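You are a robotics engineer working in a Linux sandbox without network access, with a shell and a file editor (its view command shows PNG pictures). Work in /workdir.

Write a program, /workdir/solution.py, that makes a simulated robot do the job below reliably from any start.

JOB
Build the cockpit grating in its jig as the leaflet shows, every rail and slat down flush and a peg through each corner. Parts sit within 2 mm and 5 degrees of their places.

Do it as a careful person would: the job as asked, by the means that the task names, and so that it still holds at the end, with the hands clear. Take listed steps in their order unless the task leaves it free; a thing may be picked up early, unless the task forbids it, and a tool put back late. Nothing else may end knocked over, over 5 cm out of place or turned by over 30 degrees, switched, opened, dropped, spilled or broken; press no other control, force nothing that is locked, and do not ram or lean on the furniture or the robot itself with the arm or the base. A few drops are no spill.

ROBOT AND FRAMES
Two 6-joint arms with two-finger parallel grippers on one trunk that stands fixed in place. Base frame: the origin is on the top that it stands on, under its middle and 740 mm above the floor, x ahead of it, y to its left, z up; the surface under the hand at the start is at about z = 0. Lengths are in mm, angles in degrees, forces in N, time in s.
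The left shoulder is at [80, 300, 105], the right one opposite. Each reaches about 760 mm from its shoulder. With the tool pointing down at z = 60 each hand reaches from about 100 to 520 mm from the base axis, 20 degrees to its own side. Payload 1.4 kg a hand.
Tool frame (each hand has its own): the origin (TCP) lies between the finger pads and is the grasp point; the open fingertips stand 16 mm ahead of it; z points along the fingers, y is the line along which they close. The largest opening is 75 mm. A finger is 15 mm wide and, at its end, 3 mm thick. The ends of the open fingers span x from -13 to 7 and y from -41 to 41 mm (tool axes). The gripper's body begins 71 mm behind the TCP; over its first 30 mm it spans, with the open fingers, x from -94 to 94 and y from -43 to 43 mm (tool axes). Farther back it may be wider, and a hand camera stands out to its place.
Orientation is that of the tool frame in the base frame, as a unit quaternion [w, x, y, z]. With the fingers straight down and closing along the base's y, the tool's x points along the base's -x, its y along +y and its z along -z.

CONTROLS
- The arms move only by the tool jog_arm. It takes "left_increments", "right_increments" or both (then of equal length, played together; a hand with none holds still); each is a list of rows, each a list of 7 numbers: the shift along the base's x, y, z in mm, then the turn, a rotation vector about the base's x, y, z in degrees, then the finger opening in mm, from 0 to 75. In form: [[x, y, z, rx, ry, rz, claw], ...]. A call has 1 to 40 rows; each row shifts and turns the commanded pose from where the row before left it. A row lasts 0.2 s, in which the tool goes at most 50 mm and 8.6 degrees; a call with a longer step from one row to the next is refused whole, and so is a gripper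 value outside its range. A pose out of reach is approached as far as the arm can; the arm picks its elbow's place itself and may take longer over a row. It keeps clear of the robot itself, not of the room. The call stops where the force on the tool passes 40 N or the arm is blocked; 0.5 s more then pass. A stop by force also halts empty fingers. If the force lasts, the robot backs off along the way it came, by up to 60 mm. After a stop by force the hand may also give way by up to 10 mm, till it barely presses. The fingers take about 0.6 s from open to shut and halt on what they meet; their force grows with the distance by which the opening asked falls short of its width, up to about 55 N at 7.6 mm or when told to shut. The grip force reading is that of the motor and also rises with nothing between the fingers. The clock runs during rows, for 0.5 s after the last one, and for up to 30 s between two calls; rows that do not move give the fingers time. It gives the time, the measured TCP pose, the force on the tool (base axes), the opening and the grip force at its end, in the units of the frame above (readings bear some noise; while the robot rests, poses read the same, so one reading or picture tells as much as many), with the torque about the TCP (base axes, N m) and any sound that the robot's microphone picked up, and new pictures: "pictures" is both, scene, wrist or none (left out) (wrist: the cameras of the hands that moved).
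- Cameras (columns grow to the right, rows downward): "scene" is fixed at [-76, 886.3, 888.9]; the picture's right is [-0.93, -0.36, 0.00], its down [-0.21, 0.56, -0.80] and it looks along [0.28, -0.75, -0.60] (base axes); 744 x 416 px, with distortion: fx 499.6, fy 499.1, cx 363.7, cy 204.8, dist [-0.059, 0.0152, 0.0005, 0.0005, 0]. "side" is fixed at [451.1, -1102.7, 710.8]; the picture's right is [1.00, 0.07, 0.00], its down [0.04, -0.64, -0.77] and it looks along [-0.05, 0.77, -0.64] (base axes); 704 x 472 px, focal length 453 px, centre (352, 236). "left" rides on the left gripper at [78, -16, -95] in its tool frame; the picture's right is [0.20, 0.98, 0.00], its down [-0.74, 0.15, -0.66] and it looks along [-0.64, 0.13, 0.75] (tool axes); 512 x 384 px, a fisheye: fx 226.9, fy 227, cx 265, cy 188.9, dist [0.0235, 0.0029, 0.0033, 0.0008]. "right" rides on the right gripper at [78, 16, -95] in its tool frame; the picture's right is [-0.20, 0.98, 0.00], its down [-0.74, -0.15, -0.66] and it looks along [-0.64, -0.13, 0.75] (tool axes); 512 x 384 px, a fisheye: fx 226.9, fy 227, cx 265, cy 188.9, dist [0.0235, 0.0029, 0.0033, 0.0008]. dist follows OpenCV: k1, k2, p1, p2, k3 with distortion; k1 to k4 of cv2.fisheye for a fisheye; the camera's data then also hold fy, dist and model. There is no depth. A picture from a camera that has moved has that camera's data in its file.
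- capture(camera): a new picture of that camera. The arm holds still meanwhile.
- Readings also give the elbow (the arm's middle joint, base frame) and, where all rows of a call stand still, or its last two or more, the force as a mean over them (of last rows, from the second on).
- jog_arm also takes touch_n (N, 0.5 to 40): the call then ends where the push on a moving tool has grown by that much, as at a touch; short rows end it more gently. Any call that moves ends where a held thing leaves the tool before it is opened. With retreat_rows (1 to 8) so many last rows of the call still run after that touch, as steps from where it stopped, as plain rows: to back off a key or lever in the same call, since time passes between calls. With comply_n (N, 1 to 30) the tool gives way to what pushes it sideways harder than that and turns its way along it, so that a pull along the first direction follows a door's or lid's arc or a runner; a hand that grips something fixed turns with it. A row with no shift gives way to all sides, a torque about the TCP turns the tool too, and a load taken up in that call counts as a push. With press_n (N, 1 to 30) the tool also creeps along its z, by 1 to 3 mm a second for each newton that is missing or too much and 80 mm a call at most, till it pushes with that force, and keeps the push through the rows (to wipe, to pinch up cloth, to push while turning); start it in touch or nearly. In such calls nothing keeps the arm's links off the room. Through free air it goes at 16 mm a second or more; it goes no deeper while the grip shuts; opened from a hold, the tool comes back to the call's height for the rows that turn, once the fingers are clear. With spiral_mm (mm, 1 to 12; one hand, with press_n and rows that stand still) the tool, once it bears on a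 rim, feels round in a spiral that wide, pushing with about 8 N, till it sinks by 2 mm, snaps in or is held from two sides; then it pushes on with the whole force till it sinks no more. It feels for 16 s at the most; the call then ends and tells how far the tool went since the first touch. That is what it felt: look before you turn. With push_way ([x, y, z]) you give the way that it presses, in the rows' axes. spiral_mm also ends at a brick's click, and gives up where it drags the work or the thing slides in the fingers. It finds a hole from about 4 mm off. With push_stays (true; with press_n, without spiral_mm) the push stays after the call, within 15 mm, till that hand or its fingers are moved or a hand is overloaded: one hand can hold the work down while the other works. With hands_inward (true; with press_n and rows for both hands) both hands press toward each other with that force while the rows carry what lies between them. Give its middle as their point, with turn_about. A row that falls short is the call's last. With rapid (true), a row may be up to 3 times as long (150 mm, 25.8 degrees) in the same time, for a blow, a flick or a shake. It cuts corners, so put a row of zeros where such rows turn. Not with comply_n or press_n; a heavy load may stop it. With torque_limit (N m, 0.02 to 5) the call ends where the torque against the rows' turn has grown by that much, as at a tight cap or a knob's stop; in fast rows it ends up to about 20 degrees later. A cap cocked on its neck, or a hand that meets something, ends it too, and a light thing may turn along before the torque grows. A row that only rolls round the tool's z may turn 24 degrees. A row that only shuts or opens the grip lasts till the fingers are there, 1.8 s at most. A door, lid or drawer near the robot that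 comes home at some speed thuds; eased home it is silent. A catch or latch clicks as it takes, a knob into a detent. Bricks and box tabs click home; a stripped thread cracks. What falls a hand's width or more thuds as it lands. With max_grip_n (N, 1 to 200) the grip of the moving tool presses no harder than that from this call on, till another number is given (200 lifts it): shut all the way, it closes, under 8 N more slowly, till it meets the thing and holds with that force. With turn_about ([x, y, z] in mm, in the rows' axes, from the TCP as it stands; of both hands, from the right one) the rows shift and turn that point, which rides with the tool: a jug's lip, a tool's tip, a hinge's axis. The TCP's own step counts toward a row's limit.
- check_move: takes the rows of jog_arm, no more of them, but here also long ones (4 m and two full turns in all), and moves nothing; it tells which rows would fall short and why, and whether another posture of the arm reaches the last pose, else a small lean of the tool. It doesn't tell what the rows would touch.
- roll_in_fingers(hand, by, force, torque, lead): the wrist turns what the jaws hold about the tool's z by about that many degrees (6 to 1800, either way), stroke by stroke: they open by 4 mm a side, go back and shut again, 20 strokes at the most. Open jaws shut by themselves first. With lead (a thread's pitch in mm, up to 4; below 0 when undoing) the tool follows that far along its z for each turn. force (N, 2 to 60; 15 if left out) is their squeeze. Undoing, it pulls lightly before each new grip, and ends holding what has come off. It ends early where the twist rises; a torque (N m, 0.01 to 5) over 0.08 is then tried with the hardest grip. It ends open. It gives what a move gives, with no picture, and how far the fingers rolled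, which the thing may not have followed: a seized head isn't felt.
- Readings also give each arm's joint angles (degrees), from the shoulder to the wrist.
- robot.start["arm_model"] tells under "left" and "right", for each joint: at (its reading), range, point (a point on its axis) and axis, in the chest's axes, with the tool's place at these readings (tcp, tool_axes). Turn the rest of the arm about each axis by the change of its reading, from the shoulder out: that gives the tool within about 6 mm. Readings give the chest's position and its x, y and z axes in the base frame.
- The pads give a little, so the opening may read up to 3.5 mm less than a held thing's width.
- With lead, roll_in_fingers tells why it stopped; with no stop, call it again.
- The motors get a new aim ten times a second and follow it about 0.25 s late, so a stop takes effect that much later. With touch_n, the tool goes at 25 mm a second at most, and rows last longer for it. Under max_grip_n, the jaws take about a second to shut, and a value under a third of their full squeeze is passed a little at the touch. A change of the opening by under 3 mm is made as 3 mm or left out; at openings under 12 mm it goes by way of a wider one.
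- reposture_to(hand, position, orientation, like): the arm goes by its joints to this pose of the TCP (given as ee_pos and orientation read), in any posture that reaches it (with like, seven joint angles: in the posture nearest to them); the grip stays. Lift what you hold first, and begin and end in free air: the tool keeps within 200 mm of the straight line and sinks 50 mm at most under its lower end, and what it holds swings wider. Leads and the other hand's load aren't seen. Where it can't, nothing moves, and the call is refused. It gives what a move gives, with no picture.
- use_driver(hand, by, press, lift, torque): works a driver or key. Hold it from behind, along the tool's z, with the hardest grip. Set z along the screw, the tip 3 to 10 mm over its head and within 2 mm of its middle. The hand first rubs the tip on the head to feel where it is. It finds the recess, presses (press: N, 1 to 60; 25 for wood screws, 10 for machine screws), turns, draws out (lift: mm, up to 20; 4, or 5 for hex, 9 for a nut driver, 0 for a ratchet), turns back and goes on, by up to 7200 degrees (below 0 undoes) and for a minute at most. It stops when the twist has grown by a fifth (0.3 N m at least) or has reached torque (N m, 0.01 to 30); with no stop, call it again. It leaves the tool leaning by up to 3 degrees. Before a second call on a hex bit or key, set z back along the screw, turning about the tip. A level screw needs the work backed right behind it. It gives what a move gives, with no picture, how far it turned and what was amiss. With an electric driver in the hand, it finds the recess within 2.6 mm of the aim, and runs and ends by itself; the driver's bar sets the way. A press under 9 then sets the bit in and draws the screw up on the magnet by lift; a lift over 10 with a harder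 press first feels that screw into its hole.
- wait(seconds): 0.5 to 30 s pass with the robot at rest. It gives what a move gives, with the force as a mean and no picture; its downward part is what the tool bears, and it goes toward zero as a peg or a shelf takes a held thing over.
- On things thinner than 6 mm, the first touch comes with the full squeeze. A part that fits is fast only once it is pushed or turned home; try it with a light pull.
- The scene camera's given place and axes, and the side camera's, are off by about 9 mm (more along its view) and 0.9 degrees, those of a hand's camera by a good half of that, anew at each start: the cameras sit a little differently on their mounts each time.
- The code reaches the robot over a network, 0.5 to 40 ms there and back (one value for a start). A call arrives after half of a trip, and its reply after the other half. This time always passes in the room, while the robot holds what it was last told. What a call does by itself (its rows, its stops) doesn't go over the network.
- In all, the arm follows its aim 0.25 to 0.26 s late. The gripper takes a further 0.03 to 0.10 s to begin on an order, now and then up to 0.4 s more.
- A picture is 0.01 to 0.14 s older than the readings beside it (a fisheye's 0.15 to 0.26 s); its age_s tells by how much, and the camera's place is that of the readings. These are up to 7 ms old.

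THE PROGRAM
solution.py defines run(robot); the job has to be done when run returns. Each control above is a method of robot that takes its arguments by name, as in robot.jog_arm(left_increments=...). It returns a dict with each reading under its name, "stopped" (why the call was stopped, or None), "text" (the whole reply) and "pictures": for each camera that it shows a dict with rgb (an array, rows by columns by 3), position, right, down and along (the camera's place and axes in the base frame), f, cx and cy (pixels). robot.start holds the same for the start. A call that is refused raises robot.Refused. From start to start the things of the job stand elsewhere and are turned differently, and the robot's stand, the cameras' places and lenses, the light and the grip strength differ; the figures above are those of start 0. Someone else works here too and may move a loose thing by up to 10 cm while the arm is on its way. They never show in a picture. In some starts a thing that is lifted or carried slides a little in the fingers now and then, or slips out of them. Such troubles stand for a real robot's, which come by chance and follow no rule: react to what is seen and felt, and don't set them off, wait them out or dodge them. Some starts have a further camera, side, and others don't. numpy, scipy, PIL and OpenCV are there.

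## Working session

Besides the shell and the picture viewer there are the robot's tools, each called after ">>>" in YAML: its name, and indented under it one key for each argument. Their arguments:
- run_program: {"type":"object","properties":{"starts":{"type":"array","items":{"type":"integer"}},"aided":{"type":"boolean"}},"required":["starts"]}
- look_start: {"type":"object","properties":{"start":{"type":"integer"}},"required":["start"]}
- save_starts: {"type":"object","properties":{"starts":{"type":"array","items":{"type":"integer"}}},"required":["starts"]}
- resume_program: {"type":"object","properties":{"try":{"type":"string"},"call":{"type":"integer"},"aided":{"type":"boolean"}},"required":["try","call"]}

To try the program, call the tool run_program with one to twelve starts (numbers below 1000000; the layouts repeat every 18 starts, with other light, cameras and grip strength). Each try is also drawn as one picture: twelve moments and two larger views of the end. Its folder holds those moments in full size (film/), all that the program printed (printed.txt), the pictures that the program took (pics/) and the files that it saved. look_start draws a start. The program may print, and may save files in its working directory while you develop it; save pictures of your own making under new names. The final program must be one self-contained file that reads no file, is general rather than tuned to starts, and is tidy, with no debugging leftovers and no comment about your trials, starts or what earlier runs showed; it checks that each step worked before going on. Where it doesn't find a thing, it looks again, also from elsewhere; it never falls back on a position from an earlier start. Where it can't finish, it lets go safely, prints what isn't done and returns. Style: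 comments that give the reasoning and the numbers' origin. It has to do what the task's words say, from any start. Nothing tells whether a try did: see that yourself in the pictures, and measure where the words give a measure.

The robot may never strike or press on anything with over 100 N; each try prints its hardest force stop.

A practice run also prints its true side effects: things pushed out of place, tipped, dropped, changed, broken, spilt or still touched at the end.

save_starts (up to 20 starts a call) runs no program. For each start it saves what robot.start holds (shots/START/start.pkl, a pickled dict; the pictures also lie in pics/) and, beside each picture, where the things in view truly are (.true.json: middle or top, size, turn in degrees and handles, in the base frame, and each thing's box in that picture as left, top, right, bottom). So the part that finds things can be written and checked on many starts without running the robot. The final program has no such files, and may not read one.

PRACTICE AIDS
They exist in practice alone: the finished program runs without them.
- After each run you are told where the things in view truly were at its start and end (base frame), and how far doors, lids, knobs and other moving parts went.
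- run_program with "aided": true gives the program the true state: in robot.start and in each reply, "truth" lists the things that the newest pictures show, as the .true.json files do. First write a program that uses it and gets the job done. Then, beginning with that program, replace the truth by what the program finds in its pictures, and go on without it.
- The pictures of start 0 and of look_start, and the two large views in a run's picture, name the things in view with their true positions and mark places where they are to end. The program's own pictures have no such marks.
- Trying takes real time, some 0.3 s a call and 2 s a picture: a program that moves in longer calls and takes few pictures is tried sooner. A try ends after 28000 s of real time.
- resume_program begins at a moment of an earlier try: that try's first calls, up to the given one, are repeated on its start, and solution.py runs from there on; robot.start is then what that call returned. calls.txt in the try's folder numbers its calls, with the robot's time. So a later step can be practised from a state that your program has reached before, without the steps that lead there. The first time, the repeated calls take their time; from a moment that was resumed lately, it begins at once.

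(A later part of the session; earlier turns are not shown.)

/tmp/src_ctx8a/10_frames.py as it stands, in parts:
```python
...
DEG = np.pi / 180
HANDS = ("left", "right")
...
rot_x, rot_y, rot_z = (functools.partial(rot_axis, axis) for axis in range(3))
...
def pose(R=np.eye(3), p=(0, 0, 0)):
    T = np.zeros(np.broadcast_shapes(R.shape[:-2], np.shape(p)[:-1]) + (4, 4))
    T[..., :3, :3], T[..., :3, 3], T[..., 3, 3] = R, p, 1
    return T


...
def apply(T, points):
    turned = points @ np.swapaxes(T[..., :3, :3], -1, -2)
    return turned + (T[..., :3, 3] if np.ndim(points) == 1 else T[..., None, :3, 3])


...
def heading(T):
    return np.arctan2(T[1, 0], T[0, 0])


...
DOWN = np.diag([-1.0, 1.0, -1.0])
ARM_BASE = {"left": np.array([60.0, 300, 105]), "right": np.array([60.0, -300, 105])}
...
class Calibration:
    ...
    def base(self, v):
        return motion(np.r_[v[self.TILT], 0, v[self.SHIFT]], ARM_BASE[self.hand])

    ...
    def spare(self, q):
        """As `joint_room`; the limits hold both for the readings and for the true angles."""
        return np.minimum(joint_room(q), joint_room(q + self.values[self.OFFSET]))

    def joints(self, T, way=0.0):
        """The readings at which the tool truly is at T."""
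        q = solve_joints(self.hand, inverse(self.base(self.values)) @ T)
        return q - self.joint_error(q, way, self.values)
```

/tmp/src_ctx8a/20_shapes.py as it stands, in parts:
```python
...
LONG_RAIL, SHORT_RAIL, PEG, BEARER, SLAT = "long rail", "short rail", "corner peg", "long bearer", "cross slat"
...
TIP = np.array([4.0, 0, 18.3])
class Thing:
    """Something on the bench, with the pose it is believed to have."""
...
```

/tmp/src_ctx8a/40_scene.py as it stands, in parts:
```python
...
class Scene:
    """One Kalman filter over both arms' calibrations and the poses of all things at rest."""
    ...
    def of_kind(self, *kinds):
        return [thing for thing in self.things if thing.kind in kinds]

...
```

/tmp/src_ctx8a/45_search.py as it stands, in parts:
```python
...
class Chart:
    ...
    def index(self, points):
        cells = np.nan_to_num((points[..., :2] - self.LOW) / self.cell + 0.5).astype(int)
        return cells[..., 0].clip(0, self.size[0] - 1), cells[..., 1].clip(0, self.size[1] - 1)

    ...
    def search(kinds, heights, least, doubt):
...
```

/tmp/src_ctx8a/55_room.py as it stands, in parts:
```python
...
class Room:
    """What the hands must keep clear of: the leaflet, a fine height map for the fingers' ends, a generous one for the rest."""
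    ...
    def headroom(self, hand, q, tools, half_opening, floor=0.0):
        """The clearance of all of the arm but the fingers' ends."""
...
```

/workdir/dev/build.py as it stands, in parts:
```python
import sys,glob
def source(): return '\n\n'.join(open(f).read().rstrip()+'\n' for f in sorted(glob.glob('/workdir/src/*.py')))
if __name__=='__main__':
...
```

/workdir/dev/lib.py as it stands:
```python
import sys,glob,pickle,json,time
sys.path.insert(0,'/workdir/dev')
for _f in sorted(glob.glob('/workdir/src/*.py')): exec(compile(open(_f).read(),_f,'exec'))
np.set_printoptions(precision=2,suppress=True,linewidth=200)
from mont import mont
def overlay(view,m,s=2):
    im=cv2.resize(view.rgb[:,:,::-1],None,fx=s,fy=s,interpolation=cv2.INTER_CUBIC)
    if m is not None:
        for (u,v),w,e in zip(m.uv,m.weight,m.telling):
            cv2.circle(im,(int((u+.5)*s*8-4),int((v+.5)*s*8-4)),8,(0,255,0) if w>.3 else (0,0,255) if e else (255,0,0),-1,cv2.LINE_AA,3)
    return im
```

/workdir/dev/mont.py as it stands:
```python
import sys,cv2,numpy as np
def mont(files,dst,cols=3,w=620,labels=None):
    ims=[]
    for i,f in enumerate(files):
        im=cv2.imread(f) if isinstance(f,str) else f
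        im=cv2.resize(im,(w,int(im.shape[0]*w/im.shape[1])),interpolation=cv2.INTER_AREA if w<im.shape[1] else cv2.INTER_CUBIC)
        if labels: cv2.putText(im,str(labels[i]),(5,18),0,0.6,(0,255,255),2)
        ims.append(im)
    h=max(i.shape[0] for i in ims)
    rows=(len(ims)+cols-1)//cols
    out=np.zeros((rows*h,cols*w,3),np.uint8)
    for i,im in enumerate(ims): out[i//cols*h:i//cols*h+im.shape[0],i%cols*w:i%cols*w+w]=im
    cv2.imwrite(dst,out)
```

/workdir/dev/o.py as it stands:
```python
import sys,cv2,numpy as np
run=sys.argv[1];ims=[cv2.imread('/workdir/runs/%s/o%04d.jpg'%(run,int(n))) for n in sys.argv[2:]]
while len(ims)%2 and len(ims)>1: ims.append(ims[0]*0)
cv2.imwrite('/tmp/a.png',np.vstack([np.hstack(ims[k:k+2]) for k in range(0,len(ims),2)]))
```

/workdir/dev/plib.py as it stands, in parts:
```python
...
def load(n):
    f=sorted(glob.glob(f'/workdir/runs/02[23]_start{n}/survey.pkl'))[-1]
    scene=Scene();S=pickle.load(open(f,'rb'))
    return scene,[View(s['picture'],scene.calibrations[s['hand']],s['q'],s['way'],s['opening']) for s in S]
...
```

```bash
cd /workdir && cat dev/rl.py | head -30; cat > dev/t49.py <<'EOF'
exec(open('/workdir/dev/lib.py').read())
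def scene_of(f):
    d=pickle.load(open('/workdir/runs/'+f,'rb'));s=Scene();s.P=d['P'];s.bench=d['bench']
    for k,T,seat in d['things']: t=Thing(k,T);t.seat=seat;s.things.append(t)
    for h in HANDS: s.calibrations[h].values=d['cal'][h]
    return s,d
if __name__=='__main__':
  s,d=scene_of('029_start31/state_505.pkl');t,=[t for t in s.of_kind(SLAT) if t.seat is None];c=s.calibrations['right']
  print(t.centre,heading(t.T)/DEG,'offsets',c.values[:6]/DEG,c.values[8:11],'bench y',s.bench[:,1].min())
  for e in (-86,86): p=apply(t.T,np.array([e,0,10.]));print(p,np.linalg.norm((p-c.base(c.values)[:3,3]-ARM_BASE['right'])[:2]))
  room=Room(s,t)
  # best continuous grip
  rng=np.random.default_rng(0);N=200000
  for ask in (0,12,22,30):
    pitch=rng.uniform(20,65,N)*DEG*rng.choice([-1,1],N);flip=rng.integers(0,2,N)*np.pi;roll=rng.uniform(-ask,ask,N)*DEG
    R=rot_x(roll)@rot_y(pitch)@DOWN@rot_z(flip);x=rng.uniform(-86,86,N);z=rng.uniform(5,13,N)
    T=t.T@pose(R,np.c_[x,0*x,z]-R@TIP);q=c.joints(T);sp=c.spare(q);ok=np.flatnonzero(sp>1*DEG)
    head=room.headroom('right',q[ok],T[ok],16.);ok=ok[head>2]
    if len(ok):
        k=ok[np.abs(x[ok]).argmin()];print(ask,len(ok),'x %.0f z %.0f pitch %.0f roll %.0f flip %.0f'%(x[k],z[k],pitch[k]/DEG,roll[k]/DEG,flip[k]/DEG),(q[k]/DEG).round())
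    else: print(ask,'none')
EOF
python dev/t49.py
```

```text
"""replay of logged looks"""
exec(open('/workdir/dev/lib.py').read())
import types,os
_t=open('/workdir/dev/trace.py').read()
exec(_t[_t.index('def show'):_t.index('class Counter')]);exec(_t[_t.index('def thaw'):_t.index('def wrap')])
START=pickle.load(open('/workdir/shots/0/start.pkl','rb'))
def job(path):
    d=pickle.load(open(path,'rb'));d['P']=d['P'].astype(float)
    j=Job(types.SimpleNamespace(start=START));thaw(j,d);return j,d
def looks(run): return sorted(int(f.split('_')[-1][:-4]) for f in glob.glob('/workdir/runs/%s/look_*.pkl'%run))
def picture(run,n,hand):
    caps=[int(l.split()[0]) for l in open('/workdir/runs/%s/calls.txt'%run) if 'capture' in l]
    fs=sorted([f[:-5] for f in glob.glob('/workdir/runs/%s/pics/*.json'%run) if '/000_' not in f],key=lambda f:int(f.split('/')[-1].split('_')[0]))
    assert len(fs)==len(caps),(len(fs),len(caps));f=fs[caps.index(n)];assert hand in f
    p=json.load(open(f+'.json'));p['rgb']=cv2.imread(f+'.png')[:,:,::-1].copy();return p
def replay(run,n):
    j,d=job('/workdir/runs/%s/look_%d.pkl'%(run,n));a=j.arms[d['hand']]
    return j,d,a,View(picture(run,n,a.hand),a.calibration,a.q,a.way,a.opening)
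def to_true(j,truth):
    """rigid map from my frame to the true one"""
    A,B=[],[]
    for t in j.scene.of_kind(*SEATS):
        k=min([k for k in truth if k['name']==t.kind],key=lambda k:np.linalg.norm(k['centre']-t.centre),default=None)
        if k and np.linalg.norm((k['centre']-t.centre))<17: A.append(t.centre[:2]);B.append(k['centre'][:2])
    if len(A)<3: return None
    A,B=np.array(A),np.array(B);a,b=A-A.mean(0),B-B.mean(0)
    th=np.arctan2((a[:,0]*b[:,1]-a[:,1]*b[:,0]).sum(),(a*b).sum());R=rot_z(th)
    return pose(R,np.r_[B.mean(0),0]-R@np.r_[A.mean(0),0])Traceback (most recent call last):
  File "/workdir/dev/t49.py", line 8, in <module>
    s,d=scene_of('029_start31/state_505.pkl');t,=[t for t in s.of_kind(SLAT) if t.seat is None];c=s.calibrations['right']
                                              ^^
ValueError: not enough values to unpack (expected 1, got 0)
```

```bash
cd /workdir && ls runs/029_start31/state_*| sed 's/.*_//' | sort -n | tail -16 | tr '\n' ' '; sed -i 's/state_505/state_510/' dev/t49.py; python dev/t49.py
```

```text
419.pkl 431.pkl 443.pkl 458.pkl 470.pkl 478.pkl 489.pkl 505.pkl 510.pkl 518.pkl 522.pkl 526.pkl 530.pkl 534.pkl 538.pkl 542.pkl [ 607.35 -771.32   10.  ] 138.29931329053375 offsets [ 0.98  0.83 -1.19 -2.55 -0.73 -5.28] [-5.33  0.5  -5.35] bench y -894.0
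[ 671.56 -828.53   10.01] 811.1516850554464
[ 543.14 -714.11   10.  ] 639.1834010388072
0 586 x 53 z 13 pitch 47 roll 0 flip 180 [-41.  69. -61. -52.  -1.   5.]
12 603 x 47 z 13 pitch 48 roll -11 flip 180 [-44.  69. -59. -56.   9.  -2.]
22 636 x 48 z 13 pitch 49 roll -22 flip 180 [-47.  66. -52. -62.  18.  -8.]
30 644 x 41 z 12 pitch 50 roll -30 flip 180 [-49.  70. -56. -63.  24. -14.]
```

```bash
cd /workdir && sed -n '/^#192 /,/^#240 /p' runs/029_start22/out.txt | cut -c1-140; grep -h "REJECT" runs/029_start{18,28}/out.txt | cut -c1-200; grep -h review runs/029_start*/out.txt | python -c "
import sys,re,numpy as np,collections
D=collections.defaultdict(list)
for l in sys.stdin:
    k=l.split()[1][:2];m=[float(x) for x in re.search(r'\[([^\]]*)\]',l)[1].split()];a=np.array([[float(x),int(y)] for x,y in re.findall(r'(\d\.\d\d)/(\d+)',l)])
    D[k].append([*m,(a[:,0]@a[:,1])/(a[:,1].sum()+3)])
for k,v in D.items(): v=np.array(v);print(k,len(v),'side max',np.sort(v[:,0])[-3:],'high',np.sort(v[:,1])[-3:],'agree min',np.sort(v[:,2])[:4].round(2))
"
```

```text
#192 t377 FETCH cp(340,-587) right tip [-2.3  0.  18.6] tilt 10 askew 0 spots 0 q [-46.  30.  -5. -39.   1.   6.]
    look 194 drift 0.10 0.6  
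    look 196 drift 0.12 0.4  
    glide miss 1.6 
    gripped 10.4
    look 201 drift 0.05 0.6 hold [-1.3 -0.2 0.1|0.0 -0.4 -0.0] 0.49/13 ['l(671,-196)0.10/12', 'cp(340,-586)0.49/13']
#201 t393 PUTIN corner peg 0 gap 9.0 q [  6. -17.  43. -40.   0.  -4.]
    look 203 drift 0.18 0.7 hold [-1.3 -0.2 0.1|0.1 -0.4 -0.0] 0.60/13 ['l(671,-196)0.25/93']
   #203 t397 WORK (-1, 1)
    look 205 drift 0.16 0.4 hold [-1.2 -0.1 0.1|-0.0 -0.2 0.0] 0.61/12 ['l(671,-196)0.45/48', 'lr(385,-281)0.21/13']
      at [-4.1 -0.2 32.0|-0.4 13.1 0.2]
    glide miss 1.1 
    ran 10 [-1.2 -0.1 8.4|-0.4 -0.2 -0.1]
    ran 6 [-1.3 0.3 8.5|-0.1 -0.1 -0.3]
    ran 6 [-1.1 -2.0 8.2|-0.2 -0.2 -0.3]
    ran 6 [-1.5 0.8 8.3|-0.2 -0.2 0.0]
    ran 6 [-1.4 -2.1 8.3|-0.4 -0.1 -0.1]
    ran 6 [-1.1 -0.5 8.3|-0.3 -0.4 0.2]
    look 214 drift 0.26 1.4 hold [-1.2 -0.1 0.1|-0.0 -0.2 0.0] 0.03/2 ['l(671,-196)0.21/80', 'lb(531,91)0.50/188', 'lr(385,-281)0.28/11']
      END [-0.4 -0.7 9.2|-0.2 -0.5 0.2] F [0.4, -0.2, 14.3]
   #216 t432 WORK (1, -1)
    look 218 drift 0.17 0.9 hold [-1.2 -0.1 0.0|-0.1 -0.1 0.0] 0.66/14 ['l(671,-196)0.18/91', 'lr(385,-281)0.33/14']
      at [-0.5 2.9 29.8|12.8 0.2 -0.1]
    glide miss 1.1 
    ran 10 [-0.8 0.9 8.3|-0.3 -0.1 -0.2]
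    ran 6 [-1.0 0.1 8.1|-0.2 0.1 -0.4]
    ran 6 [-0.9 -1.5 8.0|-0.4 0.0 -0.3]
    ran 6 [-0.9 0.5 8.1|-0.4 0.1 -0.2]
    ran 6 [-0.9 -2.2 8.2|-0.6 0.0 -0.3]
    ran 6 [-0.6 -0.8 8.0|-0.4 -0.1 -0.0]
    look 226 drift 0.28 1.0 hold [-1.2 -0.1 0.0|-0.1 -0.1 0.0] 0.04/2 ['l(671,-196)0.20/80', 'lb(531,91)0.55/180']
      END [-0.6 -0.3 9.1|-0.3 -0.1 0.1] F [-1.0, -0.5, 12.6]
   #228 t465 WORK (-1, -1)
    look 230 drift 0.08 0.6 hold [-1.3 -0.0 0.1|-0.1 -0.0 0.0] 0.68/14 ['l(671,-196)0.35/57', 'lb(531,91)0.54/143', 'lr(385,-281)0.37/38']
      at [-0.2 -2.1 30.6|-13.0 0.3 0.0]
    glide miss 0.9 
    ran 10 [-1.4 -1.6 7.9|-0.4 -0.0 -0.2]
    ran 6 [-1.5 0.7 8.2|-0.1 -0.0 -0.2]
    ran 6 [-1.5 -1.8 -1.1|-0.3 0.6 -0.4]
    look 236 drift 0.28 0.8 hold [-1.3 -0.0 0.0|-0.1 0.0 0.0] 0.05/2 ['l(671,-196)0.26/71', 'lb(531,91)0.54/167']
      END [-0.6 -1.0 -0.6|-0.3 0.4 -0.2] F [1.3, 0.3, 4.5]
    look 240 drift 0.07 0.3  ['l(671,-196)0.22/89', 'lb(531,91)0.53/195']
   #240 t488 ACCEPT cp(253,-279) [ 0.9 -0.6] ['0.72/24'] ('truth', [262.0, -281.0, 29.0], 0, [12.0, 46.0])
#240 t488 FETCH cp(548,-658) right tip [ 2.9  0.  18.8] tilt 40 askew -0 spots 250 q [-36.  50. -32. -63.  -4.  -3.]
   #529 t1001 REJECT cp(256,-99) [ 0.4 -0. ] ['0.00/0', '0.00/0', '0.00/0'] ('truth', [263.0, -100.0, 29.0], 0, [12.0, 46.0])
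   #581 t1105 REJECT cs(467,209) [0.7 1.9] ['0.74/69', '0.69/51', '0.74/56'] ('truth', [480.0, 210.0, 22.0], 0, [12.0, 32.0])
lr 16 side max [0.7 0.8 0.8] high [0.6 0.8 1.1] agree min [0.72 0.73 0.74 0.76]
sr 16 side max [0.9 0.9 1. ] high [0.5 0.8 0.8] agree min [0.68 0.69 0.7  0.73]
cp 33 side max [0.6 0.7 0.9] high [0.3 0.4 0.5] agree min [0.   0.55 0.56 0.66]
lb 24 side max [1.3 1.3 1.4] high [0.7 0.7 0.8] agree min [0.65 0.72 0.72 0.73]
cs 40 side max [0.8 0.8 0.9] high [1.5 1.6 1.9] agree min [0.54 0.59 0.62 0.62]
```

```bash
cd /workdir && python dev/o.py 029_start22 203 218 266 268
```

```text
[ WARN:0@0.014] global loadsave.cpp:275 findDecoder imread_('/workdir/runs/029_start22/o0268.jpg'): can't open/read file: check file path/integrity
Traceback (most recent call last):
  File "/workdir/dev/o.py", line 4, in <module>
    cv2.imwrite('/tmp/a.png',np.vstack([np.hstack(ims[k:k+2]) for k in range(0,len(ims),2)]))
                                        ~~~~~~~~~^^^^^^^^^^^^
ValueError: all the input arrays must have same number of dimensions, but the array at index 0 has 3 dimension(s) and the array at index 1 has 1 dimension(s)
```

View /tmp/a.png

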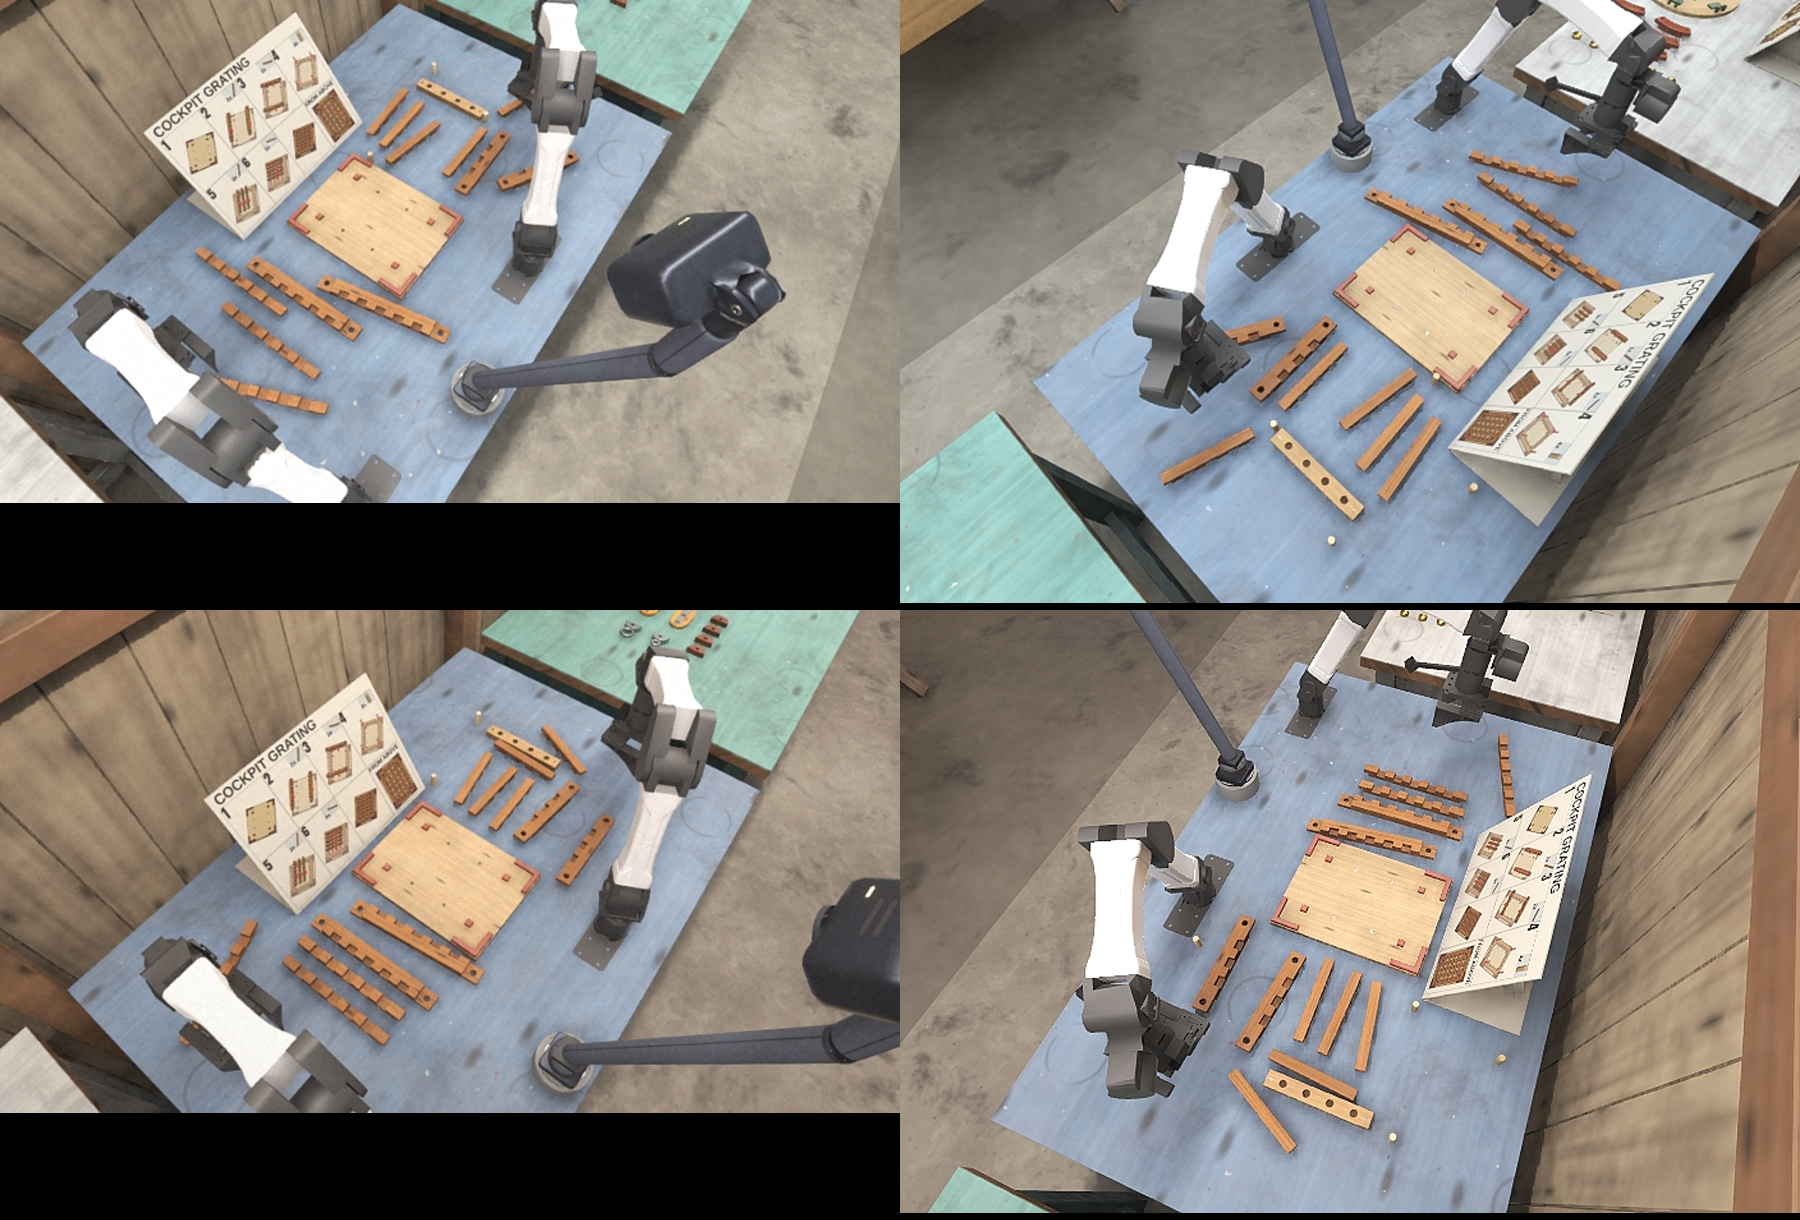

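```bash
cd /workdir && ls runs/029_start22/o02[67]* | sed 's/.*o0//' | tr '\n' ' ' && python dev/o.py 029_start22 203 $(ls runs/029_start22/o02[67]* | sed 's/.*o0//;s/.jpg//' | sed -n 2,4p) && echo ok
```

```text
260.jpg 264.jpg 266.jpg 270.jpg 278.jpg ok
```

View /tmp/a.png

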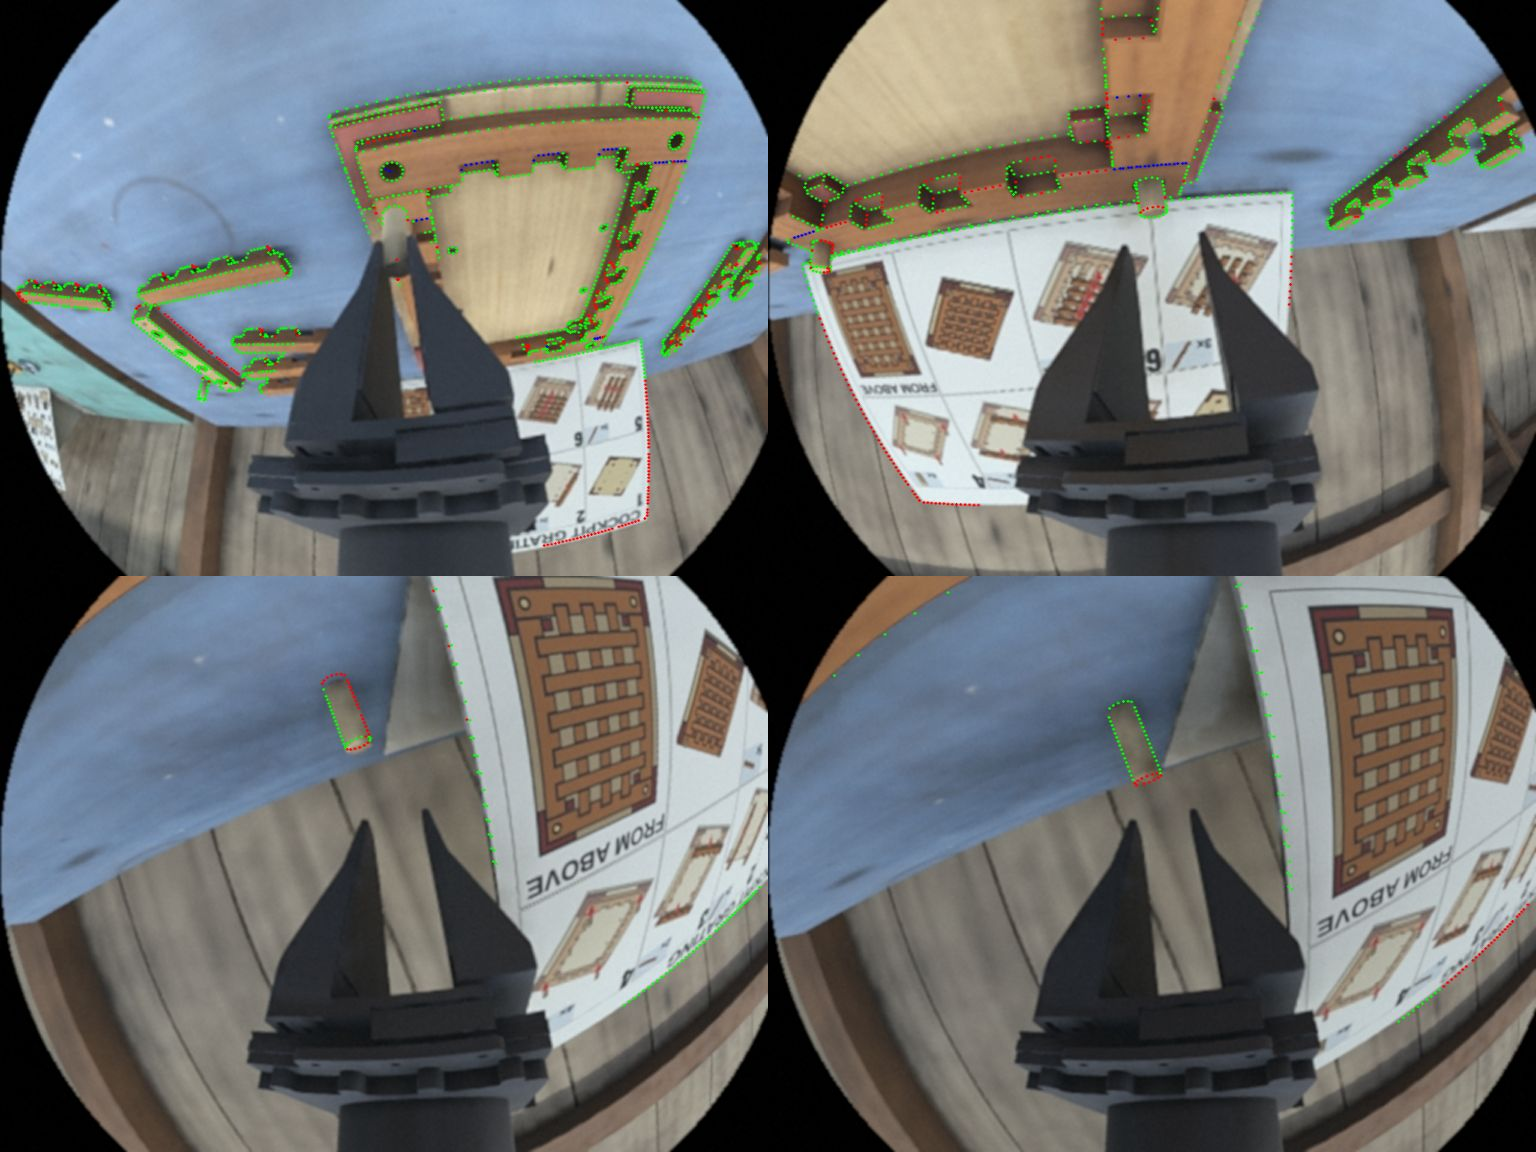

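```bash
cd /workdir
cat > /tmp/ed.py <<'EOF'
def sub(f,a,b):
    f='/workdir/src/'+f;s=open(f).read();assert s.count(a)==1,(f,s.count(a),a[:70]);open(f,'w').write(s.replace(a,b))
def between(f,a,b,new):
    f='/workdir/src/'+f;s=open(f).read();i=s.index(a);j=s.index(b,i);open(f,'w').write(s[:i]+new+s[j:])
V,SC,SE,A,R,P,F,J='30_vision.py','40_scene.py','45_search.py','50_arm.py','55_room.py','60_plan.py','65_fitting.py','70_job.py'
EOF
sed -n 1,40p src/20_shapes.py; sed -n 100,122p src/20_shapes.py
```

```text
# ---------------------------------------------------------------- the things' shapes
# The parts' outer sizes are the kit's; notches, holes and the jig were measured in
# close pictures. A bar lies along its x with its underside at z = 0.

LONG_RAIL, SHORT_RAIL, PEG, BEARER, SLAT = "long rail", "short rail", "corner peg", "long bearer", "cross slat"
JIG, RACK, LEAFLET = "jig", "peg rack", "leaflet"
BARS = (LONG_RAIL, SHORT_RAIL, BEARER, SLAT)
PITCH = 42.0
BOARD_TOP, STOP_TOP, BAR_HEIGHT = 12.2, 18.6, 20.0
PEG_RADIUS, PEG_LENGTH = 5.85, 34.0
BEVEL = 0.7
RACK_HOLES, RACK_FLOOR = (-67.5, -22.5, 22.5, 67.5), 6.0
LEAFLET_LEAN = pose(rot_y(30 * DEG), (0, 0, 4))
KIT = {LONG_RAIL: 2, SHORT_RAIL: 2, PEG: 4, BEARER: 3, SLAT: 5, RACK: 1, LEAFLET: 1}

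BENCH, TEAK, BOARD, RED, PALE, STEEL, PAPER = range(7)
# Each material's colour on a face that looks up, and the shade of that face, of the
# four upright ones and of a bore's wall.
TOP_COLOURS = np.array([[105, 120, 145], [152, 104, 74], [182, 156, 124], [156, 100, 92], [200, 178, 145],
                        [95, 90, 85], [175, 172, 168]], float)
SHADES = np.array([1, 0.47, 0.47, 0.47, 0.47, 0.33])
PALETTE = (TOP_COLOURS[:, None] * SHADES[:, None]).reshape(-1, 3)
GLOSS = np.tile([1, 2.3, 2.3, 2.3, 2.3, 1], len(TOP_COLOURS))[:, None]


class Blocks:
    """A shape made of boxes (x0, x1, y0, y1, z0, z1, material), with bores and screw heads."""

    def __init__(self, boxes, bores=(), screws=()):
        boxes = np.array(boxes, float)
        self.los = np.minimum(boxes[:, 0:6:2], boxes[:, 1:6:2])
        self.his = np.maximum(boxes[:, 0:6:2], boxes[:, 1:6:2])
        self.lo, self.hi = self.los.min(0), self.his.max(0)
        self.materials = boxes[:, 6].astype(int)
        self.bores, self.screws = bores, screws
        rows = list(self.straight_edges())
        for x, y, radius, _, top in (*bores, *screws):
            for a in np.linspace(0, 2 * np.pi, 14 if radius > 5 else 6, endpoint=False):
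                out = np.array([np.cos(a), np.sin(a), 0])
                rows.append(np.r_[[x, y, top] + radius * out, -out[1], out[0], 0, 0, 0, 1, 0, 0, 0, 1])
        return hit[keep], depth[keep], normal[keep], material[keep]

    def distance(self, points):
        """Signed distance of points from the shape."""
        out = np.maximum(self.los - points[:, None], points[:, None] - self.his)
        return (np.linalg.norm(np.maximum(out, 0), axis=2) + np.minimum(out.max(2), 0)).min(1)

    def skin(self):
        """Points that stand for the shape in tests for room."""
        return self.points[self.convex][::3]


class Dowel:
    """A peg, along z from its foot."""
    lo = np.array([-PEG_RADIUS, -PEG_RADIUS, 0])
    hi = np.array([PEG_RADIUS, PEG_RADIUS, PEG_LENGTH])

    @staticmethod
    def ring(angles):
        return np.stack([np.cos(angles), np.sin(angles), 0 * angles], 1)

    def edges(self, eye):
        toward = np.arctan2(eye[1], eye[0])
```

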